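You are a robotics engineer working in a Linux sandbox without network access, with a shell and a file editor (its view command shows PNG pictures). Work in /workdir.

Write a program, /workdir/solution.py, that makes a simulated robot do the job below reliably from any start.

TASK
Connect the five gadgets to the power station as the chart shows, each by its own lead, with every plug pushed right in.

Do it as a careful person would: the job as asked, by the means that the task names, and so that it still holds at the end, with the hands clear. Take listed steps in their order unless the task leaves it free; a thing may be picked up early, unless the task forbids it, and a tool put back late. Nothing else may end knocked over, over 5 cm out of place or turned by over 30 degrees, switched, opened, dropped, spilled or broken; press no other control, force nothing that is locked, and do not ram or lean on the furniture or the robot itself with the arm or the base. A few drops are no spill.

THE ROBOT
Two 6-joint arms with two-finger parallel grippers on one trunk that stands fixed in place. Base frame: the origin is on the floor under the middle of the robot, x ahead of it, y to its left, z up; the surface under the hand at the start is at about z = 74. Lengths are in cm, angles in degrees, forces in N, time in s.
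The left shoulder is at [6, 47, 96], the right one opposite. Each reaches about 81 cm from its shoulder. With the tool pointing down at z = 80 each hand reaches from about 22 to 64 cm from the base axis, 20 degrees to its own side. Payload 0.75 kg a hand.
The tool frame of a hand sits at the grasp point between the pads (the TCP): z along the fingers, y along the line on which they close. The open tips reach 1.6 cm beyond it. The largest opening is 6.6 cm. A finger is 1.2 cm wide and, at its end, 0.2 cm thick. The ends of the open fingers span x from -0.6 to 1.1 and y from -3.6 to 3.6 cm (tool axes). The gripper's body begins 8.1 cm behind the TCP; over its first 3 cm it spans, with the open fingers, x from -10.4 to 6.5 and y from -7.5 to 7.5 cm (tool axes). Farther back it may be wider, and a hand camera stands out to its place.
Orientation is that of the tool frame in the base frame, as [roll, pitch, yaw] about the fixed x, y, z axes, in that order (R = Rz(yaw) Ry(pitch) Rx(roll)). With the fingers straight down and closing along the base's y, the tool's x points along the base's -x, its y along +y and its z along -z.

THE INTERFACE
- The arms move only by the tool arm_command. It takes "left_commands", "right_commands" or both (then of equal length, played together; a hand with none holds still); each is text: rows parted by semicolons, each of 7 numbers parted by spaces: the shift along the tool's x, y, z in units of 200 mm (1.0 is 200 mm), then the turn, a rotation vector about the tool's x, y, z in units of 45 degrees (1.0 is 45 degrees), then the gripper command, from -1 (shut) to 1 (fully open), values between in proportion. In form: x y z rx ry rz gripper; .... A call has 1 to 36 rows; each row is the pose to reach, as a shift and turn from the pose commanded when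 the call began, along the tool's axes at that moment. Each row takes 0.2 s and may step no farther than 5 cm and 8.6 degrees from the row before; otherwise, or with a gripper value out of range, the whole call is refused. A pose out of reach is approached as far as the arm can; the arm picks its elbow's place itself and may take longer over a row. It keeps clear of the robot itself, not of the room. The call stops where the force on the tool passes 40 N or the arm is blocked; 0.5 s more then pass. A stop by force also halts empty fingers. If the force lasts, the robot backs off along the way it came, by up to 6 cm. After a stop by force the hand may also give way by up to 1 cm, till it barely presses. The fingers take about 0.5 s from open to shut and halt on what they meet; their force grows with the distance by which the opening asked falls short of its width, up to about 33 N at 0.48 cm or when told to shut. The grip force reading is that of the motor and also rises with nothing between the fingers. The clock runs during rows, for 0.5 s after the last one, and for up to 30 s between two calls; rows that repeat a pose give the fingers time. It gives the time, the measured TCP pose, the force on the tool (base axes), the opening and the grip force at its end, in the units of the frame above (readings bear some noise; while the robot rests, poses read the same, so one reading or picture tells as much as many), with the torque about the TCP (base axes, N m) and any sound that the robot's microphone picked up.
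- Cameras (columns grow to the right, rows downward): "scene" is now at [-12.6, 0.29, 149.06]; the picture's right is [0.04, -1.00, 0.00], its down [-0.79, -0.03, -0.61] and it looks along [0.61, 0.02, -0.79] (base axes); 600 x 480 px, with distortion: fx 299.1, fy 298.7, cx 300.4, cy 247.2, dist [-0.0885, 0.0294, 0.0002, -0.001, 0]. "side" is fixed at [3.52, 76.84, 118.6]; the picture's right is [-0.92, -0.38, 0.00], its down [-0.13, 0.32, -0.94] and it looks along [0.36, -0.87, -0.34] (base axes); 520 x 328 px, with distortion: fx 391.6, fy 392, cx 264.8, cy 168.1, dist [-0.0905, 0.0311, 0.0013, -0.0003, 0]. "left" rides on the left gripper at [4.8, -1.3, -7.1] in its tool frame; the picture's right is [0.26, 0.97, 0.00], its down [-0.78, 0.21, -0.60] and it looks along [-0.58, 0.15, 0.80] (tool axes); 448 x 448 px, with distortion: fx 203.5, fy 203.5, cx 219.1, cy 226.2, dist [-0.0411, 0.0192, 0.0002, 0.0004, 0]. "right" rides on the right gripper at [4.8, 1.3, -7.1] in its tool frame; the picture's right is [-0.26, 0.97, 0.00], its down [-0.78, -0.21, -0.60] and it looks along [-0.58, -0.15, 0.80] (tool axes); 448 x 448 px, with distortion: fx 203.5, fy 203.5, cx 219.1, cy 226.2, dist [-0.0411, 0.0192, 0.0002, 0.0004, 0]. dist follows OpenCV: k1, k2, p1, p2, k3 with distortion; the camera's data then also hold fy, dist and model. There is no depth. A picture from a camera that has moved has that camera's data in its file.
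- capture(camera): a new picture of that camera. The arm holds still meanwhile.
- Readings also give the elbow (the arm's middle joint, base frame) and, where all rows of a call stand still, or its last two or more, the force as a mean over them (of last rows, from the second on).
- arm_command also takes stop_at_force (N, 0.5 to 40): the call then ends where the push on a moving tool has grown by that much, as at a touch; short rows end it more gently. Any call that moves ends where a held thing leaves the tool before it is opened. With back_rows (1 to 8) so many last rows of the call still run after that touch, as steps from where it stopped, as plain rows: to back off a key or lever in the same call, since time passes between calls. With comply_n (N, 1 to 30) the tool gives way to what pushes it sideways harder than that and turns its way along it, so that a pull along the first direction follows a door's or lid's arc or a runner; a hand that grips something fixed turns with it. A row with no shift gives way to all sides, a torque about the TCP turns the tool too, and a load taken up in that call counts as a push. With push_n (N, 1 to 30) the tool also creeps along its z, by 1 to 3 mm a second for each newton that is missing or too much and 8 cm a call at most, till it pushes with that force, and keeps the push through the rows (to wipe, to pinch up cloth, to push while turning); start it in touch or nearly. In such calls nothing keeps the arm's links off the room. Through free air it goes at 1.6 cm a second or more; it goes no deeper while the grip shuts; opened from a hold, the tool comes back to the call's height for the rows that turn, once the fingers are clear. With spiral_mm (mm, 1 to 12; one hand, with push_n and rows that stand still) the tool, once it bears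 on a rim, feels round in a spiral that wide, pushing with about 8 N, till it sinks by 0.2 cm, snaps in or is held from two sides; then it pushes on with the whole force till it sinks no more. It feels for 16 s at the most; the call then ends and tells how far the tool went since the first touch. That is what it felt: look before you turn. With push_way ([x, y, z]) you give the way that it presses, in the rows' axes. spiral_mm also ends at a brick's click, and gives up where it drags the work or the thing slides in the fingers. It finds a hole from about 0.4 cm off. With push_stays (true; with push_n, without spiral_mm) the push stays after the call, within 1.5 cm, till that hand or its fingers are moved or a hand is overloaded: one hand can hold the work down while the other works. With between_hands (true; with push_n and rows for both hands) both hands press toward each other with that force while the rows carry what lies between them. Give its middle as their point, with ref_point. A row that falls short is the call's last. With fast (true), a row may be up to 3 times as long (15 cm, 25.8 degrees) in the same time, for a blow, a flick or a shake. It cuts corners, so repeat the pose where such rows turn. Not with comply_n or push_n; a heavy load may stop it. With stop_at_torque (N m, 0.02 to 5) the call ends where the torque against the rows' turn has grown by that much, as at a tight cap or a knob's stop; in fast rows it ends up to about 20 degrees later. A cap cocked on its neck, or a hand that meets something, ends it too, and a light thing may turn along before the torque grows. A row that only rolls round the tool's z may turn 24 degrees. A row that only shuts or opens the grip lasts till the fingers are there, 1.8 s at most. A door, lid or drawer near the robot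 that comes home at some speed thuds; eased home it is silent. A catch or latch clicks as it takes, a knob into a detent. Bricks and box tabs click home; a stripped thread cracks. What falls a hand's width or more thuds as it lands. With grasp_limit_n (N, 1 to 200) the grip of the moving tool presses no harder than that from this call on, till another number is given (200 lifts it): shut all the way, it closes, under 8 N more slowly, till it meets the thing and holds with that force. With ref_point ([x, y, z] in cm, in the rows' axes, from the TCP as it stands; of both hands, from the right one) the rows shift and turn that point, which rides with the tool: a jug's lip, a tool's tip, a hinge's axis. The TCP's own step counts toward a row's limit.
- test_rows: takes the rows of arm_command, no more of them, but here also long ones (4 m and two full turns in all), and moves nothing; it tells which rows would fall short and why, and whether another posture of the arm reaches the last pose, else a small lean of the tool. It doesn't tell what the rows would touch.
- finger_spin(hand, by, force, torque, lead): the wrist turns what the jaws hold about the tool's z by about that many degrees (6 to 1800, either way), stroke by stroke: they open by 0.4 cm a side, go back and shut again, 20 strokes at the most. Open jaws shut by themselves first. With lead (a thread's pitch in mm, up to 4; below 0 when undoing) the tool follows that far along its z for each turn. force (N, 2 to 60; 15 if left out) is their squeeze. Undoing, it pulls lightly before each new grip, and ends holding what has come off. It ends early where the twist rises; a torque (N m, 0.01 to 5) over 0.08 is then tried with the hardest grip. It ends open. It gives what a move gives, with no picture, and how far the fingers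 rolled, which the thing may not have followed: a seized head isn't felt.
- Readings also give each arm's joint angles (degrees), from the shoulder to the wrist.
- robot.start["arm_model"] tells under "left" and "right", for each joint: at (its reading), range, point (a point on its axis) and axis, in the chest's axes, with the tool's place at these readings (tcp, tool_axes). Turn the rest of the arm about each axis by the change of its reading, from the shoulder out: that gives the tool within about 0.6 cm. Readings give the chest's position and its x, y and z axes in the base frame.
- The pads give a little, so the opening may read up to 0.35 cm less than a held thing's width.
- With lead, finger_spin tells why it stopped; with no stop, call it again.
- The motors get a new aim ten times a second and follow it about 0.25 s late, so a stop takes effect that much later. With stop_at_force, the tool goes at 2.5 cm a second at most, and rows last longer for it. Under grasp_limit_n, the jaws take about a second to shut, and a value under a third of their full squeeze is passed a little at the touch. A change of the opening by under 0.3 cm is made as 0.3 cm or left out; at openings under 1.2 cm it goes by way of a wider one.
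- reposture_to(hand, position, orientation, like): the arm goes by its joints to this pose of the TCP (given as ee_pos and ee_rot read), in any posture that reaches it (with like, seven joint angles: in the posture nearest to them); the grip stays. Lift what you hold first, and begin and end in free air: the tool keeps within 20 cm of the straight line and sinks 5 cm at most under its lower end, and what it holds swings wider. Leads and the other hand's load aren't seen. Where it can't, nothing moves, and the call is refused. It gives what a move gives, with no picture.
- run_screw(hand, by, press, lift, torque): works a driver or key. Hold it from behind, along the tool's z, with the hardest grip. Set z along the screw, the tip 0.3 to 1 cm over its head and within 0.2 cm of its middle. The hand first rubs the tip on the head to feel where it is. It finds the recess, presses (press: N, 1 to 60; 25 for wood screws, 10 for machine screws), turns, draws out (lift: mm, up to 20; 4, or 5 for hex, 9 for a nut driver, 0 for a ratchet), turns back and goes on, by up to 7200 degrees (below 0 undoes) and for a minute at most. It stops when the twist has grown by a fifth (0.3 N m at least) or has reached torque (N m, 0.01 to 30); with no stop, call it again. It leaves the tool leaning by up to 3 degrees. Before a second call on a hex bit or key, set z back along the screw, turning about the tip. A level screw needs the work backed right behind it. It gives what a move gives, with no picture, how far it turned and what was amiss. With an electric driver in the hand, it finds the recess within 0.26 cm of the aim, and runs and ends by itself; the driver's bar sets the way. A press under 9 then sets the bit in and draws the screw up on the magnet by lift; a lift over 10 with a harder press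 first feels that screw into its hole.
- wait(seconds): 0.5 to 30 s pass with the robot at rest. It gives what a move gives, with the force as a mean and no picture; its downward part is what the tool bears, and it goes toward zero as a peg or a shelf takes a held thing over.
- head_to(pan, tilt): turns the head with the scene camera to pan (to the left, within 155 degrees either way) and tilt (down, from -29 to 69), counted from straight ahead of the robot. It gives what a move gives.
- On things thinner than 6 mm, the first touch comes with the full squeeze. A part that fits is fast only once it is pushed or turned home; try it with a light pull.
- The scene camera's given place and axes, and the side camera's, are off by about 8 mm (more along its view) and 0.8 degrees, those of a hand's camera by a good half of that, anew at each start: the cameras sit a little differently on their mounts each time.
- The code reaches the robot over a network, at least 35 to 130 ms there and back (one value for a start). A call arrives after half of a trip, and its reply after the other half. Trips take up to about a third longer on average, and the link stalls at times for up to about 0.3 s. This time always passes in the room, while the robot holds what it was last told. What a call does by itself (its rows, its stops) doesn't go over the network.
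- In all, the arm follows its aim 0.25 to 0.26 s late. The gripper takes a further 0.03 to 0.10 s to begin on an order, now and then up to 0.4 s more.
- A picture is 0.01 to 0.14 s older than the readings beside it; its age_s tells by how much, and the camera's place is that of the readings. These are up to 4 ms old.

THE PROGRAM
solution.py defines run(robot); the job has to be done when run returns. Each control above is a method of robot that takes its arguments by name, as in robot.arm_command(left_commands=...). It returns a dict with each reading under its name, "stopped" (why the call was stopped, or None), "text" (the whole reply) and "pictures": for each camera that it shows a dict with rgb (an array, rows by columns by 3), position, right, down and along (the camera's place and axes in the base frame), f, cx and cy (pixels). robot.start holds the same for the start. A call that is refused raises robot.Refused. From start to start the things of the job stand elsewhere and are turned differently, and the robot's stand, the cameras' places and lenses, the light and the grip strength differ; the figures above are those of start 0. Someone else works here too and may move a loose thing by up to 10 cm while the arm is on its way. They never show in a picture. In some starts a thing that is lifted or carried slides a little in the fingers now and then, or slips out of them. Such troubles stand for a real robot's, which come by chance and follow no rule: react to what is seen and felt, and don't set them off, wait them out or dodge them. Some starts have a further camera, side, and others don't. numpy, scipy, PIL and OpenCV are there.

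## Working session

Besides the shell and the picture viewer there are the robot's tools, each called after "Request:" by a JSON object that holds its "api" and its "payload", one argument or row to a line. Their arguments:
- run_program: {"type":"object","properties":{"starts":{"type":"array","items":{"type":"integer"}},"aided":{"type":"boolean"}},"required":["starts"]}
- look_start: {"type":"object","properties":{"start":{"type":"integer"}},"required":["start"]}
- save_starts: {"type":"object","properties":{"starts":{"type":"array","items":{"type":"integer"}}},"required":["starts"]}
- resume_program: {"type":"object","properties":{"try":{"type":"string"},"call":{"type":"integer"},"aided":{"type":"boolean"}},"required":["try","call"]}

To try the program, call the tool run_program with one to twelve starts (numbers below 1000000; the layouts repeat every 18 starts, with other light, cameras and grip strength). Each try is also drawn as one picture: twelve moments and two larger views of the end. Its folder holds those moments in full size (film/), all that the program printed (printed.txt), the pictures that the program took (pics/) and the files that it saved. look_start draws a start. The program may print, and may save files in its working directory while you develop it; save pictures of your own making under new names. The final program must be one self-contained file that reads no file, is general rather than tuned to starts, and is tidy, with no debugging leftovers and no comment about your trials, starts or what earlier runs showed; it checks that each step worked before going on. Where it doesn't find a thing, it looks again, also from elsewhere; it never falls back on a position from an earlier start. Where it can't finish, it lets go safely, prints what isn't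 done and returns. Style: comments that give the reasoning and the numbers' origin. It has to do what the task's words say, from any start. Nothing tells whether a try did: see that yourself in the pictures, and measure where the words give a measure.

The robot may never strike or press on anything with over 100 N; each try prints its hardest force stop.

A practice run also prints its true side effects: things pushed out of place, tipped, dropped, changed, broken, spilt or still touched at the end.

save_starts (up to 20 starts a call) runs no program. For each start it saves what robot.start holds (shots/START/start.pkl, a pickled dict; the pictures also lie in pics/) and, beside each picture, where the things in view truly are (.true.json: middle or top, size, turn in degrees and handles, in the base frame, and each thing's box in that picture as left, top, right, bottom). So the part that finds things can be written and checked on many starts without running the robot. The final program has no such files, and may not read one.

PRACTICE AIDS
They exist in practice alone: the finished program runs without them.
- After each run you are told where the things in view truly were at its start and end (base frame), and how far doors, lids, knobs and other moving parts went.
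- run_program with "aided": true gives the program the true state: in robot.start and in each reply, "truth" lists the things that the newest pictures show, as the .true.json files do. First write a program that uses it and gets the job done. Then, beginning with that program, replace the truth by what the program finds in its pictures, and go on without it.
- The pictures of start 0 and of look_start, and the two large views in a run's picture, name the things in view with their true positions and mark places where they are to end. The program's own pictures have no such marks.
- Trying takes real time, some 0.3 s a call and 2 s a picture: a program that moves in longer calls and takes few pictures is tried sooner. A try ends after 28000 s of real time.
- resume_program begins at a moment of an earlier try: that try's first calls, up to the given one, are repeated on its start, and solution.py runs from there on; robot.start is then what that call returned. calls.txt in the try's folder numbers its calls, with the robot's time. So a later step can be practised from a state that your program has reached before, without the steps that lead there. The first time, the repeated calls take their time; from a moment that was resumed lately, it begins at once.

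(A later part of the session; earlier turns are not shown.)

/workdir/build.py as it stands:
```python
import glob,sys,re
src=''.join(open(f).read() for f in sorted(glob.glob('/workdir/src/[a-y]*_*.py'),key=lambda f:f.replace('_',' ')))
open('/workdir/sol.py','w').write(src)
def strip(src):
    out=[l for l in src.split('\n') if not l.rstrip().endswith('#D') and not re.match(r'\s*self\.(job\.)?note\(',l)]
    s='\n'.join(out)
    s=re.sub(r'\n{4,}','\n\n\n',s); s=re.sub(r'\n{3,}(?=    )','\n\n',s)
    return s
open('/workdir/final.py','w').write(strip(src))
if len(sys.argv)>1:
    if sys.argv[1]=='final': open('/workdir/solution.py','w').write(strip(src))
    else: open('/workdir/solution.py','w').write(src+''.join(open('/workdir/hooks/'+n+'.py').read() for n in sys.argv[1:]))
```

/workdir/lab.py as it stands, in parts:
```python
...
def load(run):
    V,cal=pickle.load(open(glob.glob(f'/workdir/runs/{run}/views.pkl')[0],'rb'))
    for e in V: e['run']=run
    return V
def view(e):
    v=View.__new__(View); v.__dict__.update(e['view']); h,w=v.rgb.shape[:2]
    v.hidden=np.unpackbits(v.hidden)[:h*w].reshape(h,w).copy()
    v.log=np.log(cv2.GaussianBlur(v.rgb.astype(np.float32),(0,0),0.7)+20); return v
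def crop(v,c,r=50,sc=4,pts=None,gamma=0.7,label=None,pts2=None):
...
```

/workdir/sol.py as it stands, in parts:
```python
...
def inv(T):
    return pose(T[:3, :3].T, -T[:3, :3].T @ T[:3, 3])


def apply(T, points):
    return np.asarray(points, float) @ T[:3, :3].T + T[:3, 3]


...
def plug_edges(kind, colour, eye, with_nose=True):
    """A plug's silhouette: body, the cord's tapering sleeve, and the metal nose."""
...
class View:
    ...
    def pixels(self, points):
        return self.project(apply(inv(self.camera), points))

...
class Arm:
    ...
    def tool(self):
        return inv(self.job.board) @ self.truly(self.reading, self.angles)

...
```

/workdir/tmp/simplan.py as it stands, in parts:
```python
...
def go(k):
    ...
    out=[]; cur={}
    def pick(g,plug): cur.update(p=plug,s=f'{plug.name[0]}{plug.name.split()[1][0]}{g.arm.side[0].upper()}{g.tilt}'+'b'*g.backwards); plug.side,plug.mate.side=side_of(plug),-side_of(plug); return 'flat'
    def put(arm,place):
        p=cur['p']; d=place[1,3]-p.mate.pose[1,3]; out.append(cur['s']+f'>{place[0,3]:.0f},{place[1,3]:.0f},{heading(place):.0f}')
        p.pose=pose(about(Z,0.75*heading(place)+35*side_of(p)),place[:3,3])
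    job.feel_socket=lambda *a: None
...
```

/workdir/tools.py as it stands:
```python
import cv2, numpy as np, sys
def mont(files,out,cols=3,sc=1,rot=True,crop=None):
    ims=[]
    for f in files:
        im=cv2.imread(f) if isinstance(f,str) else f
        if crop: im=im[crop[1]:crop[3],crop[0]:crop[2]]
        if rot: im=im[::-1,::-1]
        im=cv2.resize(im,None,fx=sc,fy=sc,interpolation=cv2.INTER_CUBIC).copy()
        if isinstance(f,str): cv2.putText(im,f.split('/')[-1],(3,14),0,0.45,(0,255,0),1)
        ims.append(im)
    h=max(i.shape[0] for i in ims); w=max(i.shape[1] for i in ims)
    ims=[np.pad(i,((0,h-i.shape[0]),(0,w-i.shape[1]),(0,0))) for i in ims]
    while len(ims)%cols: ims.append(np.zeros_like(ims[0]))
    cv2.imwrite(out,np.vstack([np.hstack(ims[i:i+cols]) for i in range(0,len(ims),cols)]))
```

```bash
cd /workdir && cp -r src tmp/src_new && cp tmp/src_031/*.py src/ && python3 build.py && sed -e "s/; plug.side,plug.mate.side=side_of(plug),-side_of(plug)//" -e "s/35\*side_of(p)/35*np.sign(d)*(abs(d)>4)/" tmp/simplan.py > tmp/simplan_old.py && ./py tmp/simplan_old.py 0 1 2 3 4 5 7 8 9 12 15; cp tmp/src_new/*.py src/; python3 build.py; for d in runs/031*; do echo $d; tail -3 $d/printed.txt | head -2; done; grep -h "carry" runs/031_start1008*/log.txt runs/031_start3009*/log.txt
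```

```text
0 [38. -2.] bsL15>-2,14,0 psR15>-8,-20,0 pwL15>-11,6,-75 rsR15 rwR15>0,4,0 rwL15 bsL15>1,-0,0 bwL15 bsR15 ywL15 ysL15 wwR15 wsR15>-1,-12,-45 wsL34 pwR12 psR15
1 [44.  4.] bsL15>-11,8,0 psL15>-14,-6,0 pwL37 rsR23 rwR15>-14,1,0 rwL15 bsL15>-15,-2,0 bwL15 bsR15 ywL15 ysL15 wwR15>-15,-11,-45 wwL22 wsR15>-15,-12,-15 wsL15 psR15
2 [38. -7.] bsL15>-2,14,0 psR15>-8,-20,0 pwR15>-11,6,-75 rsR15 rwR15>-2,8,0 rwL15 bsR23>3,-0,0 bwL15>-7,10,0 bwR15 bsR15 ywL18 ysL15 wwR15 wsR15>-8,10,-30 wsL15 pwR12 psR15
3 [43.  3.] bsL15>-11,8,0 psL15>-13,-6,0 pwL15>-3,-0,0 pwR25 rsR15 rwR15>-9,1,0 rwL15 bsL15>-13,-0,0 bwL15 bsR15 ywL15 ysL15 wwR15>-11,-2,0 wwL23 wsR15>-13,-10,-15 wsL15 psR15
4 [43. -2.] bsL15>-11,8,0 psR15>-13,-6,0 pwR19 rsR15 rwR15>-11,1,0 rwL15 bsL15>-12,-0,0 bwL27 bsR15 ywL15 ysL15 wwR21 wsR15>-14,-12,-60 wsL25 psR15
5 [44. -6.] bsL15>-11,8,0 psR15>-14,-6,0 pwR15 rsR15 rwR15>-14,2,-15 rwL19 bsL15>-14,1,0 bwL15>-11,8,0 bwR26 bsR15 ywL30 ysL15 wwR15 wsR15>-15,-12,-60 wsL34 psR15
7 [38.  4.] bsL15>-2,14,0 psR15>-9,-20,0 pwL0>-13,4,0 rsR15 rwR15>-3,-2,0 rwL15 bsL15>-8,-9,0 bwL15 bsR15 ywL15 ysL15 wwR15>-10,-11,-60 wwL15 wsR15>0,-12,-30 wsL22 pwR6>3,-4,0 pwR16 psR15
8 [39. -1.] bsL15>-10,8,0 psR15>-9,-20,0 pwL3>-13,4,0 rsR15 rwR15>-1,3,0 rwL15 bsL15>0,-2,0 bwL15 bsR15 ywL15 ysL15 wwR15 wsR15>-12,-12,-75 wsL22 pwR5>3,-4,0 pwR15 psR15
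9 [39. -6.] bsL15>-10,8,0 psR15>-9,-20,0 pwR5>-13,4,0 rsR15 rwR15>0,8,0 rwL15 bsR15>3,-0,0 bwL15>-7,10,0 bwR15 bsR15 ywL18 ysL15 wwR15 wsR15>-12,-12,-75 wsL35 pwR12 psR15
12 [44. -7.] bsL15>-11,8,0 psR15>-14,-6,0 pwR15 rsR15 rwR15>-6,11,0 rwL23 bsR15>-14,1,0 bwL15>-11,8,0 bwR20 bsR15 ywL37 ysL15 wwR15 wsR15>-13,12,0 wsL16 psR15
15 [43. -7.] bsL15>-11,8,0 psR15>-13,-6,0 pwR15 rsR15 rwR15>-4,10,0 rwL19 bsR15>2,0,0 bwL15>-8,10,0 bwR18 bsR15 ywL32 ysL15 wwR15 wsR15>-14,-12,-60 wsL37 psR15
runs/031_start1008
Setback: the white wide plug slid in the fingers.
ps~ bs~ pw~ rs rw~ rw bs~ bw bs yw ys ww ww ws~ ws pw ps
runs/031_start10095
Setback: the fan is not where it was.
bs~ ps~ pw rs rs rs rw~ rw bs~ bw bs yw ys ww ws~ ws ps~ ps
runs/031_start2017
Setback: a cord lay against the black small plug.
ps~ bs~ pw rs rw~ rw bs~ bw bs bs yw ys ww~ ww ws~ ws ps
runs/031_start3009
[671] result white wide plug stuck
ps~ pw~ pw rs rw~ rw bs~ bw bs yw ys ww~ ww ww ww ww ws~ ws ps
runs/031_start4036
ps~ bs~ pw rs rw~ rw bs~ bw bs yw ys ww ws~ ws ps
real 938 sim 974.6 calls 704 home 10
runs/031_start5045
Setback: the white small plug stood on its edge.
bs~ ps~ pw pw rs rw~ rw rw bs~ bw~ bw bs yw ys ww ws~ ws ws ws~ ws~ ws~ ws ws ws ws ps
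runs/031_start6055
ps~ bs~ pw~ rs rw bs~ bw bs yw ys ww ws~ ws pw~ pw ps
real 981 sim 1022.8 calls 733 home 10
runs/031_start7064
ps~ bs~ pw~ rs rw~ rw bs~ bw bs yw ys ww ws~ ws pw ps
real 978 sim 995.0 calls 727 home 10
runs/031_start8073
bs~ ps~ pw~ rs rw~ rw bs~ bw~ bw bs yw ys ww ws~ ws pw ps
real 1022 sim 1098.4 calls 752 home 10
runs/031_start9084
[722] housing moved fan [ 12.91 -12.88]
ps~ bs~ pw rs rw~ rw bs~ bw bs yw~ yw ys ww ws~ ws ps
[50] carry purple small plug right 15 [ -8. -20.   0.   0.] room 3.25 cost 4.81 
[76] carry black small plug left 15 [-4.  13.5  0.   0. ] room 2.46 cost 3.45 
[98] carry purple wide plug left 15 [-11.   6.   0. -75.] room 2.59 cost 5.86 
[172] carry red wide plug right 15 [0. 4. 0. 0.] room 5.55 cost 0.52 
[244] carry black small plug left 17 [  1.   -2.5   0.  -15. ] room 4.36 cost 1.71 
[584] carry white small plug right 15 [ -1. -12.   0. -45.] room 2.36 cost 6.7 
[50] carry purple small plug right 15 [-13.  -7.   0.   0.] room 2.62 cost 4.3 
[73] carry purple wide plug left 15 [-6. -3.  0.  0.] room 5.26 cost 1.81 
[199] carry red wide plug right 15 [-7. -2.  0.  0.] room 2.8 cost 1.46 
[278] carry black small plug left 24 [ -4.  -10.5   0.  -30. ] room 3.05 cost 4.47 
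[505] carry white wide plug right 15 [ -9.  -18.5   0.    0. ] room 5.0 cost 4.27 
[689] carry white small plug right 15 [-15. -13.   0. -75.] room 3.45 cost 3.77 
```

```bash
cd /workdir && python3 build.py rec main && python3 -c "print([(s,s%18) for s in (5045,3009,10095,1812,1802,1811,1801,1804,1816,1807,1809,1800)])"
```

```text
[(5045, 5), (3009, 3), (10095, 15), (1812, 12), (1802, 2), (1811, 11), (1801, 1), (1804, 4), (1816, 16), (1807, 7), (1809, 9), (1800, 0)]
```

Request:
{"api": "run_program", "payload": {
  "starts": [5045,3009,10095,1812,1802,1811,1801,1804,1816,1807,1809,1800],
  "aided": true
}}

```text
start 5045: the program ran to its end; ended at 1005 s after 737 calls; force stops 2, the hardest at 40 N; side effects: none; picture: runs/033_start5045/film.png
truly, at the start (base frame, cm): red charging lead middle [33.4, -18.8, 75.1]; red wide plug middle [44.8, -16.1, 75.3], turned -91.0 degrees; red small plug middle [44.8, -21.8, 75.5], turned -91.0 degrees; yellow charging lead middle [33.9, 21.7, 75.1]; yellow wide plug middle [45.3, 24.4, 75.3], turned -91.0 degrees; yellow small plug middle [45.1, 18.7, 75.3], turned -91.0 degrees; black charging lead middle [33.7, 8.2, 75.1]; black wide plug middle [45.2, 10.9, 75.3], turned -91.0 degrees; black small plug middle [45.1, 5.1, 75.5], turned -91.0 degrees; white charging lead middle [33.2, -32.3, 75.1]; white wide plug middle [44.7, -29.5, 75.3], turned -91.0 degrees; white small plug middle [44.5, -35.3, 75.3], turned -91.0 degrees; purple charging lead middle [33.5, -5.3, 75.1]; purple wide plug middle [45.0, -2.6, 75.3], turned -91.0 degrees; purple small plug middle [44.8, -8.3, 75.3], turned -91.0 degrees; charging board middle [44.1, -5.4, 76.0], turned -91.0 degrees
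truly, at the end (base frame, cm): red charging lead middle [43.7, -8.1, 76.2]; red wide plug middle [51.0, 4.9, 78.1], turned -87.0 degrees; red small plug middle [55.7, -18.6, 77.1], turned -92.0 degrees; yellow charging lead middle [46.7, 13.9, 76.4]; yellow wide plug middle [50.9, 1.2, 78.1], turned -92.0 degrees; yellow small plug middle [56.6, 24.9, 77.1], turned -89.0 degrees; black charging lead middle [43.6, -16.0, 76.4]; black wide plug middle [50.9, -2.7, 78.1], turned -90.0 degrees; black small plug middle [55.0, -28.1, 77.1], turned -92.0 degrees; white charging lead middle [47.2, 7.2, 77.6]; white wide plug middle [50.8, -6.4, 78.1], turned -93.0 degrees; white small plug middle [57.5, 14.4, 77.1], turned -90.0 degrees; purple charging lead middle [42.3, -23.4, 75.9]; purple wide plug middle [50.7, -10.2, 78.0], turned -92.0 degrees; purple small plug middle [51.3, -37.5, 77.0], turned -91.0 degrees; battery pack middle [57.7, -37.6, 76.9], turned -91.0 degrees
bs~ ps~ pw rs rw~ rw bs~ bs~ bw bs yw ys ww ws~ ws ps
real 1077 sim 1005.3 calls 737 home 10

start 3009: the program ran to its end; ended at 1214 s after 846 calls; force stops 7, the hardest at 40 N; side effects: none; picture: runs/033_start3009/film.png
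truly, at the start (base frame, cm): red charging lead middle [32.2, -10.5, 75.1]; red wide plug middle [43.6, -7.6, 75.3], turned -90.0 degrees; red small plug middle [43.6, -13.4, 75.5], turned -90.0 degrees; yellow charging lead middle [32.2, 30.0, 75.1]; yellow wide plug middle [43.6, 32.9, 75.3], turned -90.0 degrees; yellow small plug middle [43.5, 27.1, 75.3], turned -90.0 degrees; black charging lead middle [32.2, 16.5, 75.1]; black wide plug middle [43.6, 19.4, 75.3], turned -90.0 degrees; black small plug middle [43.6, 13.6, 75.5], turned -90.0 degrees; white charging lead middle [32.2, -24.0, 75.1]; white wide plug middle [43.6, -21.1, 75.3], turned -90.0 degrees; white small plug middle [43.5, -26.9, 75.3], turned -90.0 degrees; purple charging lead middle [32.2, 3.0, 75.1]; purple wide plug middle [43.6, 5.9, 75.3], turned -90.0 degrees; purple small plug middle [43.5, 0.1, 75.3], turned -90.0 degrees; alarm clock middle [59.3, 23.0, 78.8], turned -90.0 degrees
truly, at the end (base frame, cm): red charging lead middle [42.5, 0.7, 76.2]; red wide plug middle [49.6, 13.6, 78.1], turned -89.0 degrees; red small plug middle [54.6, -9.9, 77.1], turned -91.0 degrees; yellow charging lead middle [45.1, 22.6, 76.3]; yellow wide plug middle [49.5, 10.0, 78.1], turned -93.0 degrees; yellow small plug middle [54.9, 33.5, 77.1], turned -88.0 degrees; black charging lead middle [42.5, -7.4, 76.4]; black wide plug middle [49.6, 6.0, 78.1], turned -89.0 degrees; black small plug middle [54.0, -19.4, 77.1], turned -91.0 degrees; white charging lead middle [44.8, 14.4, 77.6]; white wide plug middle [49.6, 2.3, 78.1], turned -93.0 degrees; white small plug middle [56.0, 23.1, 77.1], turned -90.0 degrees; purple charging lead middle [41.3, -15.1, 75.9]; purple wide plug middle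 [49.6, -1.6, 78.1], turned -90.0 degrees; purple small plug middle [50.4, -29.1, 77.0], turned -90.0 degrees; travel speaker middle [59.1, 33.6, 78.6], turned -90.0 degrees
Setback: the white wide plug seems to have slid in the fingers.
[608] result white wide plug missed
Setback: the white wide plug seems to have slid in the fingers.
ps~ pw~ pw rs rw~ rw bs~ bw bs yw ys ww~ ww ww ww ws~ ws ps
real 1263 sim 1214.4 calls 846 home 10

start 10095: the program ran to its end; ended at 1118 s after 758 calls; force stops 1, the hardest at 40 N; side effects: none; picture: runs/033_start10095/film.png
truly, at the start (base frame, cm): red charging lead middle [32.2, -20.5, 75.1]; red wide plug middle [43.6, -17.6, 75.3], turned -90.0 degrees; red small plug middle [43.6, -23.4, 75.5], turned -90.0 degrees; yellow charging lead middle [32.2, 20.0, 75.1]; yellow wide plug middle [43.6, 22.9, 75.3], turned -90.0 degrees; yellow small plug middle [43.5, 17.1, 75.3], turned -90.0 degrees; black charging lead middle [32.2, 6.5, 75.1]; black wide plug middle [43.6, 9.4, 75.3], turned -90.0 degrees; black small plug middle [43.6, 3.6, 75.5], turned -90.0 degrees; white charging lead middle [32.2, -34.0, 75.1]; white wide plug middle [43.6, -31.1, 75.3], turned -90.0 degrees; white small plug middle [43.5, -36.9, 75.3], turned -90.0 degrees; purple charging lead middle [32.2, -7.0, 75.1]; purple wide plug middle [43.6, -4.1, 75.3], turned -90.0 degrees; purple small plug middle [43.5, -9.9, 75.3], turned -90.0 degrees; charging board middle [42.7, -7.0, 76.0], turned -90.0 degrees
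truly, at the end (base frame, cm): red charging lead middle [42.4, -9.5, 76.3]; red wide plug middle [49.5, 3.5, 78.1], turned -89.0 degrees; red small plug middle [54.5, -19.9, 77.1], turned -91.0 degrees; yellow charging lead middle [45.1, 12.4, 76.4]; yellow wide plug middle [49.5, -0.2, 78.1], turned -92.0 degrees; yellow small plug middle [54.9, 23.5, 77.1], turned -89.0 degrees; black charging lead middle [42.4, -17.6, 76.4]; black wide plug middle [49.5, -4.1, 78.1], turned -89.0 degrees; black small plug middle [53.9, -29.5, 77.1], turned -91.0 degrees; white charging lead middle [45.6, 5.7, 77.6]; white wide plug middle [49.5, -7.9, 78.1], turned -92.0 degrees; white small plug middle [55.9, 13.0, 77.1], turned -89.0 degrees; purple charging lead middle [41.2, -25.1, 75.9]; purple wide plug middle [49.5, -11.7, 78.1], turned -90.0 degrees; purple small plug middle [50.4, -39.1, 77.0], turned -90.0 degrees; battery pack middle [56.8, -39.0, 76.9], turned -90.0 degrees
[275] drag black small plug -2
Setback: a cord lay against the black small plug.
[293] drag black small plug 0.5
Setback: a cord lay against the black small plug.
[311] drag black small plug -2
Setback: a cord lay against the black small plug.
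bs~ ps~ pw rs rw~ rw bs~ bs~ bs~ bs~ bw bs yw ys ww ws~ ws ps
real 1162 sim 1118.2 calls 758 home 10

start 1812: the program ran to its end; ended at 1118 s after 821 calls; force stops 4, the hardest at 40 N; side effects: none; picture: runs/033_start1812/film.png
truly, at the start (base frame, cm): red charging lead middle [33.8, -21.1, 75.1]; red wide plug middle [45.2, -18.0, 75.3], turned -89.0 degrees; red small plug middle [45.3, -23.8, 75.5], turned -89.0 degrees; yellow charging lead middle [33.0, 19.3, 75.1]; yellow wide plug middle [44.3, 22.5, 75.3], turned -89.0 degrees; yellow small plug middle [44.3, 16.7, 75.3], turned -89.0 degrees; black charging lead middle [33.3, 5.9, 75.1]; black wide plug middle [44.6, 9.0, 75.3], turned -89.0 degrees; black small plug middle [44.7, 3.2, 75.5], turned -89.0 degrees; white charging lead middle [34.1, -34.6, 75.1]; white wide plug middle [45.4, -31.5, 75.3], turned -89.0 degrees; white small plug middle [45.4, -37.3, 75.3], turned -89.0 degrees; purple charging lead middle [33.5, -7.6, 75.1]; purple wide plug middle [44.9, -4.5, 75.3], turned -89.0 degrees; purple small plug middle [44.9, -10.3, 75.3], turned -89.0 degrees; night light middle [60.1, -29.6, 79.5], turned -89.0 degrees
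truly, at the end (base frame, cm): red charging lead middle [43.9, -10.2, 76.2]; red wide plug middle [50.6, 3.2, 78.1], turned -84.0 degrees; red small plug middle [56.2, -20.1, 77.1], turned -90.0 degrees; yellow charging lead middle [46.0, 12.0, 76.4]; yellow wide plug middle [50.8, -0.4, 78.1], turned -90.0 degrees; yellow small plug middle [55.6, 23.2, 77.1], turned -86.0 degrees; black charging lead middle [44.0, -17.9, 76.4]; black wide plug middle [50.9, -4.3, 78.1], turned -88.0 degrees; black small plug middle [55.7, -29.6, 77.1], turned -90.0 degrees; white charging lead middle [46.9, 5.4, 77.8]; white wide plug middle [50.8, -7.9, 78.1], turned -95.0 degrees; white small plug middle [56.9, 13.0, 77.1], turned -88.0 degrees; purple charging lead middle [43.0, -25.5, 76.0]; purple wide plug middle [51.0, -11.9, 78.1], turned -89.0 degrees; purple small plug middle [52.5, -39.3, 77.1], turned -89.0 degrees; battery pack middle [58.9, -39.1, 76.9], turned -89.0 degrees
Setback: the black wide plug seems to have slid in the fingers.
[662] result white small plug missed
[687] result white small plug missed
[713] result white small plug missed
ps~ bs~ pw rs rw~ rw bs~ bw bw bs yw ys ww ws~ ws ps
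real 1186 sim 1117.9 calls 821 home 10

start 1802: the program ran to its end; ended at 1043 s after 771 calls; force stops 3, the hardest at 40 N; side effects: none; picture: runs/033_start1802/film.png
truly, at the start (base frame, cm): red charging lead middle [27.2, -20.5, 75.1]; red wide plug middle [38.6, -17.6, 75.3], turned -90.0 degrees; red small plug middle [38.6, -23.4, 75.5], turned -90.0 degrees; yellow charging lead middle [27.2, 20.0, 75.1]; yellow wide plug middle [38.6, 22.9, 75.3], turned -90.0 degrees; yellow small plug middle [38.5, 17.1, 75.3], turned -90.0 degrees; black charging lead middle [27.2, 6.5, 75.1]; black wide plug middle [38.6, 9.4, 75.3], turned -90.0 degrees; black small plug middle [38.6, 3.6, 75.5], turned -90.0 degrees; white charging lead middle [27.2, -34.0, 75.1]; white wide plug middle [38.6, -31.1, 75.3], turned -90.0 degrees; white small plug middle [38.5, -36.9, 75.3], turned -90.0 degrees; purple charging lead middle [27.2, -7.0, 75.1]; purple wide plug middle [38.6, -4.1, 75.3], turned -90.0 degrees; purple small plug middle [38.5, -9.9, 75.3], turned -90.0 degrees; night light middle [53.3, -29.5, 79.5], turned -90.0 degrees
truly, at the end (base frame, cm): red charging lead middle [37.5, -9.2, 76.0]; red wide plug middle [44.5, 3.6, 78.1], turned -90.0 degrees; red small plug middle [49.5, -19.9, 77.1], turned -91.0 degrees; yellow charging lead middle [40.0, 12.4, 76.4]; yellow wide plug middle [44.5, -0.1, 78.1], turned -91.0 degrees; yellow small plug middle [49.8, 23.5, 77.1], turned -89.0 degrees; black charging lead middle [37.5, -17.5, 76.1]; black wide plug middle [44.5, -4.0, 78.1], turned -90.0 degrees; black small plug middle [48.9, -29.5, 77.1], turned -91.0 degrees; white charging lead middle [39.1,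 4.4, 77.8]; white wide plug middle [44.5, -7.8, 78.1], turned -92.0 degrees; white small plug middle [50.9, 13.0, 77.1], turned -90.0 degrees; purple charging lead middle [36.3, -25.6, 76.1]; purple wide plug middle [44.5, -11.6, 78.1], turned -89.0 degrees; purple small plug middle [45.4, -39.0, 77.1], turned -90.0 degrees; battery pack middle [51.8, -39.0, 76.9], turned -90.0 degrees
Setback: the black wide plug seems to have slid in the fingers.
bs~ ps~ pw~ rs rw~ rw bs~ bw bw bs yw ys ww ws~ ws pw ps
real 1100 sim 1043.4 calls 771 home 10

start 1811: the program ran to its end; ended at 1352 s after 984 calls; force stops 14, the hardest at 40 N; side effects: none; picture: runs/033_start1811/film.png
truly, at the start (base frame, cm): red charging lead middle [27.2, -20.5, 75.1]; red wide plug middle [38.6, -17.6, 75.3], turned -90.0 degrees; red small plug middle [38.6, -23.4, 75.5], turned -90.0 degrees; yellow charging lead middle [27.2, 20.0, 75.1]; yellow wide plug middle [38.6, 22.9, 75.3], turned -90.0 degrees; yellow small plug middle [38.5, 17.1, 75.3], turned -90.0 degrees; black charging lead middle [27.2, 6.5, 75.1]; black wide plug middle [38.6, 9.4, 75.3], turned -90.0 degrees; black small plug middle [38.6, 3.6, 75.5], turned -90.0 degrees; white charging lead middle [27.2, -34.0, 75.1]; white wide plug middle [38.6, -31.1, 75.3], turned -90.0 degrees; white small plug middle [38.5, -36.9, 75.3], turned -90.0 degrees; purple charging lead middle [27.2, -7.0, 75.1]; purple wide plug middle [38.6, -4.1, 75.3], turned -90.0 degrees; purple small plug middle [38.5, -9.9, 75.3], turned -90.0 degrees; power station middle [51.1, -4.0, 79.1], turned -90.0 degrees
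truly, at the end (base frame, cm): red charging lead middle [39.6, -9.7, 76.0]; red wide plug middle [46.1, 3.4, 78.1], turned -87.0 degrees; red small plug middle [52.2, -19.9, 77.1], turned -90.0 degrees; yellow charging lead middle [41.2, 11.9, 76.4]; yellow wide plug middle [46.3, -0.4, 78.1], turned -89.0 degrees; yellow small plug middle [50.6, 23.3, 77.1], turned -86.0 degrees; black charging lead middle [40.0, -18.3, 76.1]; black wide plug middle [46.4, -4.4, 78.1], turned -82.0 degrees; black small plug middle [52.0, -29.5, 77.1], turned -89.0 degrees; white charging lead middle [40.5, 3.8, 77.8]; white wide plug middle [46.6, -8.0, 78.1], turned -88.0 degrees; white small plug middle [52.0, 12.8, 77.1], turned -86.0 degrees; purple charging lead middle [39.3, -26.2, 76.1]; purple wide plug middle [46.8, -11.8, 78.1], turned -87.0 degrees; purple small plug middle [48.9, -39.2, 77.1], turned -88.0 degrees; battery pack middle [55.3, -38.9, 76.9], turned -88.0 degrees
[193] housing moved fan [ 13.3  -13.12]
Setback: the right arm met something.
Setback: the fingers closed to 0.00 cm on the black wide plug.
Setback: the black wide plug seems to have slid in the fingers.
[448] result black small plug missed
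[481] result black small plug stuck
[486] result black small plug stuck
Setback: the black small plug did not go into its socket.
[498] board moved [ 0.72 -0.33  0.    0.    0.    0.02]
[756] regrip white small plug 1.43
[898] push again red small plug 0.25
[920] result red small plug stuck
[947] push again red small plug 0.34
[976] result red small plug stuck
[981] board moved [ 0.69 -0.33  0.    0.    0.    0.02]
[983] housing moved fan [ 12.72 -12.73]
ps~ bs~ pw~ rs rw~ rw bs~ bs~ bw bw bw bs bs yw ys ww ws~ ws pw ps
real 1395 sim 1351.7 calls 984 home 10

start 1801: the program ran to its end; ended at 1027 s after 752 calls; force stops 13, the hardest at 40 N; side effects: none; picture: runs/033_start1801/film.png
truly, at the start (base frame, cm): red charging lead middle [33.8, -9.2, 75.1]; red wide plug middle [45.2, -6.4, 75.3], turned -90.0 degrees; red small plug middle [45.2, -12.2, 75.5], turned -90.0 degrees; yellow charging lead middle [34.0, 31.2, 75.1]; yellow wide plug middle [45.5, 34.1, 75.3], turned -90.0 degrees; yellow small plug middle [45.3, 28.3, 75.3], turned -90.0 degrees; black charging lead middle [34.0, 17.8, 75.1]; black wide plug middle [45.4, 20.6, 75.3], turned -90.0 degrees; black small plug middle [45.4, 14.8, 75.5], turned -90.0 degrees; white charging lead middle [33.7, -22.7, 75.1]; white wide plug middle [45.1, -19.9, 75.3], turned -90.0 degrees; white small plug middle [45.0, -25.7, 75.3], turned -90.0 degrees; purple charging lead middle [33.9, 4.2, 75.1]; purple wide plug middle [45.3, 7.1, 75.3], turned -90.0 degrees; purple small plug middle [45.1, 1.3, 75.3], turned -90.0 degrees; charging board middle [44.4, 4.2, 76.0], turned -90.0 degrees
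truly, at the end (base frame, cm): red charging lead middle [44.4, 1.8, 76.2]; red wide plug middle [51.4, 14.8, 78.1], turned -90.0 degrees; red small plug middle [56.4, -8.8, 77.1], turned -91.0 degrees; yellow charging lead middle [46.9, 23.6, 76.4]; yellow wide plug middle [51.4, 11.1, 78.1], turned -92.0 degrees; yellow small plug middle [56.8, 34.6, 77.1], turned -89.0 degrees; black charging lead middle [44.2, -6.3, 76.3]; black wide plug middle [51.4, 7.2, 78.1], turned -89.0 degrees; black small plug middle [55.4, -18.5, 77.1], turned -90.0 degrees; white charging lead middle [46.6, 15.3, 77.4]; white wide plug middle [51.4, 3.5, 78.1], turned -92.0 degrees; white small plug middle [57.6, 24.1, 77.0], turned -87.0 degrees; purple charging lead middle [43.1, -13.9, 75.9]; purple wide plug middle [51.4, -0.4, 78.1], turned -89.0 degrees; purple small plug middle [52.2, -27.9, 77.1], turned -90.0 degrees; travel speaker middle [61.0, 34.6, 78.6], turned -90.0 degrees
bs~ ps~ pw rs rw~ rw bs~ bw bs yw ys ww~ ww ws~ ws ps
real 1075 sim 1027.0 calls 752 home 10

start 1804: the program ran to its end; ended at 1011 s after 723 calls; force stops 4, the hardest at 40 N; side effects: none; picture: runs/033_start1804/film.png
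truly, at the start (base frame, cm): red charging lead middle [32.2, -15.5, 75.1]; red wide plug middle [43.6, -12.6, 75.3], turned -90.0 degrees; red small plug middle [43.6, -18.4, 75.5], turned -90.0 degrees; yellow charging lead middle [32.2, 25.0, 75.1]; yellow wide plug middle [43.6, 27.9, 75.3], turned -90.0 degrees; yellow small plug middle [43.5, 22.1, 75.3], turned -90.0 degrees; black charging lead middle [32.2, 11.5, 75.1]; black wide plug middle [43.6, 14.4, 75.3], turned -90.0 degrees; black small plug middle [43.6, 8.6, 75.5], turned -90.0 degrees; white charging lead middle [32.2, -29.0, 75.1]; white wide plug middle [43.6, -26.1, 75.3], turned -90.0 degrees; white small plug middle [43.5, -31.9, 75.3], turned -90.0 degrees; purple charging lead middle [32.2, -2.0, 75.1]; purple wide plug middle [43.6, 0.9, 75.3], turned -90.0 degrees; purple small plug middle [43.5, -4.9, 75.3], turned -90.0 degrees; charging board middle [42.7, -2.0, 76.0], turned -90.0 degrees
truly, at the end (base frame, cm): red charging lead middle [42.5, -4.3, 76.3]; red wide plug middle [49.5, 8.7, 78.1], turned -90.0 degrees; red small plug middle [54.5, -15.0, 77.1], turned -91.0 degrees; yellow charging lead middle [45.0, 17.5, 76.4]; yellow wide plug middle [49.5, 4.9, 78.1], turned -91.0 degrees; yellow small plug middle [54.9, 28.5, 77.1], turned -89.0 degrees; black charging lead middle [42.5, -12.4, 76.4]; black wide plug middle [49.5, 1.1, 78.1], turned -89.0 degrees; black small plug middle [53.9, -24.5, 77.1], turned -91.0 degrees; white charging lead middle [45.5, 10.6, 77.8]; white wide plug middle [49.5, -2.6, 78.1], turned -93.0 degrees; white small plug middle [55.9, 18.0, 77.1], turned -90.0 degrees; purple charging lead middle [41.4, -20.0, 76.0]; purple wide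 plug middle [49.5, -6.5, 78.1], turned -89.0 degrees; purple small plug middle [50.4, -34.1, 77.1], turned -90.0 degrees; battery pack middle [56.8, -34.0, 76.9], turned -90.0 degrees
ps~ bs~ pw rs rw~ rw bs~ bw bs yw ys ww ws~ ws ps~ ps
real 1025 sim 1011.1 calls 723 home 10

start 1816: the program ran to its end; ended at 1146 s after 795 calls; force stops 4, the hardest at 40 N; side effects: none; picture: runs/033_start1816/film.png
truly, at the start (base frame, cm): red charging lead middle [33.0, -14.2, 75.1]; red wide plug middle [44.4, -11.1, 75.3], turned -89.0 degrees; red small plug middle [44.5, -16.9, 75.5], turned -89.0 degrees; yellow charging lead middle [32.4, 26.3, 75.1]; yellow wide plug middle [43.7, 29.4, 75.3], turned -89.0 degrees; yellow small plug middle [43.7, 23.6, 75.3], turned -89.0 degrees; black charging lead middle [32.6, 12.8, 75.1]; black wide plug middle [43.9, 15.9, 75.3], turned -89.0 degrees; black small plug middle [44.1, 10.1, 75.5], turned -89.0 degrees; white charging lead middle [33.2, -27.7, 75.1]; white wide plug middle [44.6, -24.6, 75.3], turned -89.0 degrees; white small plug middle [44.5, -30.4, 75.3], turned -89.0 degrees; purple charging lead middle [32.8, -0.7, 75.1]; purple wide plug middle [44.2, 2.4, 75.3], turned -89.0 degrees; purple small plug middle [44.1, -3.4, 75.3], turned -89.0 degrees; alarm clock middle [59.6, 19.7, 78.8], turned -89.0 degrees
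truly, at the end (base frame, cm): red charging lead middle [43.1, -2.9, 76.3]; red wide plug middle [50.0, 10.1, 78.1], turned -89.0 degrees; red small plug middle [55.3, -13.4, 77.1], turned -90.0 degrees; yellow charging lead middle [45.4, 18.9, 76.4]; yellow wide plug middle [50.0, 6.4, 78.1], turned -90.0 degrees; yellow small plug middle [55.0, 30.1, 77.1], turned -87.0 degrees; black charging lead middle [43.2, -11.0, 76.4]; black wide plug middle [50.1, 2.5, 78.1], turned -88.0 degrees; black small plug middle [54.9, -22.9, 77.1], turned -91.0 degrees; white charging lead middle [45.9, 12.2, 77.6]; white wide plug middle [50.1, -1.3, 78.1], turned -90.0 degrees; white small plug middle [56.1, 19.6, 77.1], turned -88.0 degrees; purple charging lead middle [42.1, -18.7, 75.9]; purple wide plug middle [50.2, -5.1, 78.1], turned -89.0 degrees; purple small plug middle [51.5, -32.5, 77.1], turned -89.0 degrees; battery pack middle [57.9, -32.4, 76.9], turned -89.0 degrees
[616] drag white small plug 0.5
Setback: a cord lay against the white small plug.
[651] drag white small plug -2
Setback: a cord lay against the white small plug.
bs~ ps~ pw~ pw rs rw~ rw bs~ bw bs yw ys ww ws~ ws ws ws ps
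real 1120 sim 1146.0 calls 795 home 10

start 1807: the program ran to its end; ended at 1010 s after 729 calls; force stops 1, the hardest at 40 N; side effects: none; picture: runs/033_start1807/film.png
truly, at the start (base frame, cm): red charging lead middle [27.9, -9.9, 75.1]; red wide plug middle [39.3, -7.1, 75.3], turned -90.0 degrees; red small plug middle [39.3, -12.8, 75.5], turned -90.0 degrees; yellow charging lead middle [28.2, 30.6, 75.1]; yellow wide plug middle [39.6, 33.4, 75.3], turned -90.0 degrees; yellow small plug middle [39.4, 27.7, 75.3], turned -90.0 degrees; black charging lead middle [28.1, 17.1, 75.1]; black wide plug middle [39.5, 19.9, 75.3], turned -90.0 degrees; black small plug middle [39.5, 14.2, 75.5], turned -90.0 degrees; white charging lead middle [27.8, -23.4, 75.1]; white wide plug middle [39.2, -20.6, 75.3], turned -90.0 degrees; white small plug middle [39.1, -26.3, 75.3], turned -90.0 degrees; purple charging lead middle [28.0, 3.6, 75.1]; purple wide plug middle [39.4, 6.4, 75.3], turned -90.0 degrees; purple small plug middle [39.2, 0.7, 75.3], turned -90.0 degrees; alarm clock middle [55.3, 23.4, 78.8], turned -90.0 degrees
truly, at the end (base frame, cm): red charging lead middle [38.2, 1.4, 76.0]; red wide plug middle [45.4, 14.1, 78.1], turned -90.0 degrees; red small plug middle [50.2, -9.5, 77.1], turned -92.0 degrees; yellow charging lead middle [40.9, 22.9, 76.4]; yellow wide plug middle [45.3, 10.3, 78.1], turned -91.0 degrees; yellow small plug middle [50.9, 34.0, 77.1], turned -89.0 degrees; black charging lead middle [38.2, -6.9, 76.1]; black wide plug middle [45.3, 6.5, 78.1], turned -90.0 degrees; black small plug middle [49.6, -19.0, 77.1], turned -91.0 degrees; white charging lead middle [39.9, 14.7,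 77.8]; white wide plug middle [45.3, 2.7, 78.1], turned -92.0 degrees; white small plug middle [51.7, 23.4, 77.1], turned -89.0 degrees; purple charging lead middle [37.0, -15.0, 76.1]; purple wide plug middle [45.3, -1.2, 78.1], turned -90.0 degrees; purple small plug middle [46.0, -28.5, 77.1], turned -90.0 degrees; travel speaker middle [55.1, 34.0, 78.6], turned -90.0 degrees
ps~ bs~ pw~ rs rw~ rw bs~ bw bs yw ys ww ws~ ws pw ps
real 1031 sim 1009.8 calls 729 home 10

start 1809: the program ran to its end; ended at 1068 s after 719 calls; force stops 1, the hardest at 40 N; side effects: none; picture: runs/033_start1809/film.png
truly, at the start (base frame, cm): red charging lead middle [28.8, -19.1, 75.1]; red wide plug middle [40.2, -16.2, 75.3], turned -90.0 degrees; red small plug middle [40.2, -22.0, 75.5], turned -90.0 degrees; yellow charging lead middle [29.0, 21.4, 75.1]; yellow wide plug middle [40.4, 24.3, 75.3], turned -90.0 degrees; yellow small plug middle [40.2, 18.5, 75.3], turned -90.0 degrees; black charging lead middle [28.9, 7.9, 75.1]; black wide plug middle [40.3, 10.8, 75.3], turned -90.0 degrees; black small plug middle [40.3, 5.0, 75.5], turned -90.0 degrees; white charging lead middle [28.7, -32.6, 75.1]; white wide plug middle [40.2, -29.7, 75.3], turned -90.0 degrees; white small plug middle [40.0, -35.5, 75.3], turned -90.0 degrees; purple charging lead middle [28.9, -5.6, 75.1]; purple wide plug middle [40.3, -2.7, 75.3], turned -90.0 degrees; purple small plug middle [40.1, -8.5, 75.3], turned -90.0 degrees; night light middle [54.9, -28.2, 79.5], turned -90.0 degrees
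truly, at the end (base frame, cm): red charging lead middle [39.1, -7.9, 76.0]; red wide plug middle [46.3, 4.9, 78.1], turned -90.0 degrees; red small plug middle [51.1, -18.7, 77.1], turned -92.0 degrees; yellow charging lead middle [42.0, 13.6, 76.2]; yellow wide plug middle [46.2, 1.1, 78.1], turned -91.0 degrees; yellow small plug middle [51.7, 24.8, 77.1], turned -89.0 degrees; black charging lead middle [39.1, -16.2, 76.1]; black wide plug middle [46.2, -2.8, 78.1], turned -89.0 degrees; black small plug middle [50.5, -28.2, 77.1], turned -91.0 degrees; white charging lead middle [39.9, 5.7, 76.8]; white wide plug middle [46.2, -6.6, 78.1], turned -91.0 degrees; white small plug middle [52.6, 14.2, 77.1], turned 92.0 degrees; purple charging lead middle [37.8, -24.0, 76.2]; purple wide plug middle [46.2, -10.4, 78.1], turned -90.0 degrees; purple small plug middle [46.9, -37.7, 77.1], turned -90.0 degrees; battery pack middle [53.4, -37.7, 76.9], turned -90.0 degrees
ps~ bs~ pw~ rs rw~ rw bs~ bw bs yw ys ww ws~ ws pw ps
real 1061 sim 1067.4 calls 719 home 10

start 1800: the program ran to its end; ended at 1116 s after 819 calls; force stops 11, the hardest at 40 N; side effects: none; picture: runs/033_start1800/film.png
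truly, at the start (base frame, cm): red charging lead middle [27.2, -15.5, 75.1]; red wide plug middle [38.6, -12.6, 75.3], turned -90.0 degrees; red small plug middle [38.6, -18.4, 75.5], turned -90.0 degrees; yellow charging lead middle [27.2, 25.0, 75.1]; yellow wide plug middle [38.6, 27.9, 75.3], turned -90.0 degrees; yellow small plug middle [38.5, 22.1, 75.3], turned -90.0 degrees; black charging lead middle [27.2, 11.5, 75.1]; black wide plug middle [38.6, 14.4, 75.3], turned -90.0 degrees; black small plug middle [38.6, 8.6, 75.5], turned -90.0 degrees; white charging lead middle [27.2, -29.0, 75.1]; white wide plug middle [38.6, -26.1, 75.3], turned -90.0 degrees; white small plug middle [38.5, -31.9, 75.3], turned -90.0 degrees; purple charging lead middle [27.2, -2.0, 75.1]; purple wide plug middle [38.6, 0.9, 75.3], turned -90.0 degrees; purple small plug middle [38.5, -4.9, 75.3], turned -90.0 degrees; power station middle [51.1, 1.0, 79.1], turned -90.0 degrees
truly, at the end (base frame, cm): red charging lead middle [38.6, -3.8, 76.0]; red wide plug middle [46.0, 8.9, 78.1], turned -91.0 degrees; red small plug middle [50.3, -14.7, 77.1], turned -93.0 degrees; yellow charging lead middle [41.7, 17.9, 76.4]; yellow wide plug middle [45.8, 5.2, 78.1], turned -94.0 degrees; yellow small plug middle [51.9, 28.6, 77.1], turned -91.0 degrees; black charging lead middle [38.2, -12.2, 76.1]; black wide plug middle [45.7, 1.1, 78.1], turned -86.0 degrees; black small plug middle [49.4, -24.2, 77.1], turned -93.0 degrees; white charging lead middle [40.8, 9.8, 77.7]; white wide plug middle [45.6, -2.4, 78.1], turned -95.0 degrees; white small plug middle [52.4, 18.3, 77.1], turned -92.0 degrees; purple charging lead middle [37.0, -20.0, 76.1]; purple wide plug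 middle [45.6, -6.3, 78.0], turned -92.0 degrees; purple small plug middle [45.6, -33.6, 77.1], turned -92.0 degrees; battery pack middle [52.0, -33.9, 76.9], turned -92.0 degrees
[251] result red wide plug stuck
[267] result red wide plug stuck
Setback: the red wide plug did not go into its socket.
[688] board moved [ 0.56  0.22  0.    0.    0.   -0.01]
ps~ bs~ pw~ rs rw~ rw rw bs~ bw bs yw ys ww ws~ ws pw ps
real 1154 sim 1115.5 calls 819 home 10
```

```bash
cd /workdir && for s in 1812 1802 1811 3009; do echo == $s; grep -n -B12 "Setback.*slid" runs/033_start$s/log.txt | grep -E "held|grip|low|Setback|direct" | cut -c1-190; done
```

```text
== 1812
315-[316] grip 0.26 -0.37 -0.37 1.66 1.59
316-[318] held 16 22 41 5.2 [ 0.05  0.09 -0.01 -0.06  0.05  0.03] err [ 0.07 -0.03 -0.38] 2.8
319-[322] held 9 23 41 4.0 [ 0.01  0.02  0.    0.   -0.02 -0.16] err [-0.03 -0.06 -0.22] 0.0
323-[325] held 4 19 35 11.57 [ 0.01  0.02  0.    0.   -0.01 -0.1 ] err [-0.    0.   -0.28] 0.1
324:[325] Setback the black wide plug seems to have slid in the fingers
== 1802
296-[289] low 36 57 [ 0.06 -0.08 -0.02  1.43  0.7  -1.07] err [-0.18 -0.07 -0.03] 0 90 [74.9, 75.8]
301-[296] grip 0.09 -0.37 -0.35 1.68 1.6
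302-[298] held 14 31 44 9.27 [-0.18 -0.1   0.01 -0.03  0.06  0.21] err [-0.34 -0.16 -0.36] 2.9
303:[298] Setback the black wide plug seems to have slid in the fingers
== 1811
347-[325] low 33 57 [-0.05  0.02 -0.04 -0.57  1.89  0.02] err [-0.37 -0.23 -0.01] -2 90 [74.9, 75.8]
352-[332] grip 0.02 -0.62 -0.62 1.68 1.59
353-[334] held 11 28 44 11.05 [ 0.03  0.06 -0.   -0.01  0.   -0.08] err [-0.33 -0.21 -0.59] 1.0
354:[334] Setback the black wide plug seems to have slid in the fingers
== 3009
561-[539] low 36 47 [-0.06 -0.08  0.05 -1.57  2.66 -0.15] err [ 0.13 -0.25  0.1 ] -1 90 [74.9, 75.8]
565-[545] grip 0.21 -0.07 -0.07 1.68 1.6
566-[547] held 11 19 31 20.51 [ 0.37  0.14 -0.   -0.01 -0.03 -0.  ] err [ 0.03 -0.32 -0.16] 2.4
569-[551] held 6 12 33 13.97 [ 0.   -0.04  0.   -0.01 -0.01 -0.11] err [ 0.   -0.17 -0.21] -1.3
572-[553] held 7 20 28 21.85 [ 0.   -0.04  0.   -0.01 -0.   -0.08] err [ 0.03 -0.09 -0.21] 0.5
573:[553] Setback the white wide plug seems to have slid in the fingers
633-[615] held 10 18 33 4.06 [ 0.    0.    0.    0.   -0.01 -0.32] err [-0.13 -0.11 -0.26] -15.3
636-[617] held 14 18 28 9.52 [ 0.   -0.    0.   -0.   -0.01 -0.32] err [-0.16 -0.11 -0.33] -14.0
639-[619] held 10 29 27 13.25 [ 0.01  0.    0.    0.    0.01 -0.37] err [-0.09 -0.05 -0.3 ] -13.8
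640:[619] Setback the white wide plug seems to have slid in the fingers
```

```bash
cd /workdir && awk -F'[][]' '$2>=100 && $2<=200' runs/033_start1811/log.txt | grep -vE "nudge|housing [a-z ]+ [0-9]+ [0-9]+$|patch" | cut -c1-170 | head -70; cat tmp/sh.py | head -40
```

```text
[100] board 114 120 [-0.14 -0.03 -0.17 -0.19  0.72  0.01]
[100] spot err [-0.15  0.06  0.05] 0 90 [74.9, 75.8]
[100] carry purple wide plug right 15 [-11.   6.   0. -75.] room 2.59 cost 5.91 
[102] board 181 218 [-0.09 -0.02 -0.24 -0.41  0.59 -0.34]
[102] spot err [-0.17 -0.05  0.02] -1 90 [74.9, 75.8]
[102] cords purple wide plug 2.0
[105] low 43 62 [-0.   -0.06 -0.01 -0.09  0.28  0.33] err [-0.17 -0.05  0.02] -1 90 [74.9, 75.8]
[110] grip 0.28 -0.35 -0.35 1.68 1.59
[116] CK {}
[119] overview 251 354
[119] survey rew 1,-11 -3 | reb 1,-16 -3 | yew 1,30 178 | yef 0,24 -6 | blw 1,16 0 | blb -3,13 -0 | whw 1,-24 -2 | whf 1,-30 -3 | puw -11,6 -75 | puf -8,-20 0 B [37.7 -7.
[121] board 94 140 [-0.03 -0.01  0.04  0.04 -0.04 -0.07]
[121] spot err [0.05 0.12 0.  ] -1 90 [74.9, 76.1]
[121] direct red small plug right 15 0.0
[123] board 95 152 [-0.07  0.12  0.05  0.2   0.25 -0.17]
[123] socket 34 54 [-0.15  0.04 -0.01 -0.04  0.03 -0.33] [0.05 0.02 0.05]
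[127] floor [-2.5   0.01] -0.28 -0.27
[130] board 82 126 [-0.   -0.09 -0.02 -0.07 -0.03 -0.09]
[130] spot err [ 0.09  0.05 -0.  ] -1 90 [74.9, 76.1]
[130] cords red small plug 2.0
[133] low 32 47 [-0.03 -0.02 -0.01 -1.48 -0.09  0.21] err [ 0.09  0.05 -0.  ] -1 90 [74.9, 76.1]
[139] grip 0.28 -0.01 -0.01 1.17 1.08
[141] held 25 27 31 0.87 [ 0.03  0.02 -0.    0.    0.01  0.11] err [0.24 0.06 0.08] 2.3
[145] socket 15 20 [ 0.14 -0.09 -0.22 -0.03 -0.17 -0.32] [0.08 0.03 0.04]
[145] held 18 21 31 0.47 [ 0.    0.02  0.   -0.   -0.02  0.1 ] err [ 0.12  0.05 -0.15] -0.4
[147] socket 13 17 [ 0.15 -0.07 -0.22 -0.   -0.17 -0.27] [0.08 0.02 0.04]
[147] held 20 22 29 0.77 [ 0.01  0.03  0.   -0.   -0.05  0.19] err [ 0.08  0.01 -0.15] -0.1
[149] socket 13 17 [ 0.15 -0.04 -0.23  0.04 -0.14 -0.21] [0.07 0.02 0.05]
[149] held 20 26 29 2.47 [ 0.    0.02  0.    0.01 -0.05 -0.14] err [ 0.13  0.03 -0.2 ] -0.3
[156] aim red small plug 0 -0.06 [ 13.   -12.99   1.92] 1.08 err [ 0.14  0.06 -0.23] -0.1
[157] push 0 [ 0.11 -0.12 -0.09] [-0.09  0.06 -0.2 ]
[158] push 2 [ 0.21 -0.08  0.05] [ 0.02 -0.02  0.15]
[159] push 4 [ 0.32 -0.07  0.04] [ 0.21 -0.11  0.21]
[160] push 6 [ 0.44 -0.05  0.02] [ 0.21 -0.02  0.11]
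[161] push 8 [ 0.66 -0.03  0.02] [-0.07 -0.01  0.73]
[162] push 8 [ 0.68 -0.02  0.01] [ 0.03 -0.33  0.18]
[163] heard: snap
[163] push 15 [ 1.1  -0.06  0.01] [-0.27  0.24 -0.13]
[165] result red small plug home err [ 0.12  0.08 -0.32] -0.8
[167] CK {}
[170] overview 246 354
[170] survey rew 5,-9 -18 | yew 1,30 178 | yef 0,24 -6 | blw 1,16 0 | blb -3,13 -0 | whw 1,-24 -2 | whf 1,-30 -3 | puw -11,6 -75 | puf -9,-18 -39 B [37.7 -7. ] 0
[172] board 82 147 [ 0.06  0.04 -0.09 -0.17  0.2  -0.29]
[172] spot err [-0.06 -0.03 -0.  ] 1 90 [74.9, 75.8]
[172] carry red wide plug right 15 [-2.  8.  0.  0.] room 4.77 cost 0.89 
[174] board 77 132 [ 0.02 -0.   -0.16 -0.4   0.18 -0.12]
[174] spot err [-0.12 -0.07  0.02] -1 90 [74.9, 75.8]
[174] cords red wide plug 1.98
[177] low 48 60 [-0.03 -0.03 -0.02  0.24  0.44 -0.62] err [-0.12 -0.07  0.02] -1 90 [74.9, 75.8]
[184] grip 0.29 -0.24 -0.24 1.68 1.59
[190] CK {}
[193] overview 244 354
[193] housing moved fan [ 13.3  -13.12] -3.16
[193] survey rew -2,8 -0 | yew 1,30 178 | yef 0,24 -6 | blw 1,16 0 | blb -3,13 -0 | whw 1,-24 -2 | whf 1,-30 -3 | puw -11,6 -75 | puf -9,-18 -39 B [37.7 -7. ] 0
[195] board 159 168 [-0.13 -0.11 -0.02 -0.13  0.21  0.09]
[195] spot err [-0.15 -0.06  0.05] 1 90 [74.9, 75.8]
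[195] direct red wide plug left 15 0.23
[197] board 172 192 [-0.12 -0.1   0.02 -0.22  0.21  0.1 ]
[197] socket 154 161 [-0.09 -0.06 -0.06 -0.31  0.25  0.06] [0.02 0.01 0.03]
# show kept views between two call numbers, cropped round the plug
from lab import *
run,a,b=sys.argv[1],int(sys.argv[2]),int(sys.argv[3]); r=int(sys.argv[4]) if len(sys.argv)>4 else 80
tags=sys.argv[5].split(',') if len(sys.argv)>5 else None
ims=[]
for e in load(run):
    if a<=e['n']<=b and e['tag'] not in('survey','chart') and (not tags or e['tag'] in tags):
        v=view(e); T=v.tool@e['held'] if 'held' in e else e['ppose']
        if T is None: T=v.tool@at(0,0,6)
        pts=v.pixels(apply(T,plug_edges(e['kind'],e['plug'].split()[0],apply(inv(T),v.camera[:3,3]))[:,:3]))
        c=np.clip(v.pixels(T[:3,3]),-50,500)
        ims.append(crop(v,c,r,320/(2*r),pts,label=f"{e['n']} {e['tag']}"))
mont(ims[:16],'tmp/b.png',4,1,rot=False)
```

```bash
cd /workdir && cat > tmp/sh2.py <<'EOF'
# held views: model outline (green) and true outline (red)
from lab import *
ims=[]
for spec in sys.argv[1:]:
    run,a,b=spec.split(':'); a,b=int(a),int(b)
    for e in load(run):
        if a<=e['n']<=b and e['tag']=='held':
            v=view(e); T=v.tool@e['held']
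            pts=v.pixels(apply(T,plug_edges(e['kind'],e['plug'].split()[0],apply(inv(T),v.camera[:3,3]))[:,:3]))
            c=np.clip(v.pixels(T[:3,3]),-50,500)
            ims.append(crop(v,c,55,320/110,pts,label=f"{run[-4:]} {e['n']}"))
mont(ims[:12],'tmp/b.png',4,1,rot=False)
EOF
./py tmp/sh2.py 033_start1812:318:325 033_start1802:298:298 033_start1811:334:334 033_start3009:547:553 033_start3009:615:619
```

```text
(no output)
```

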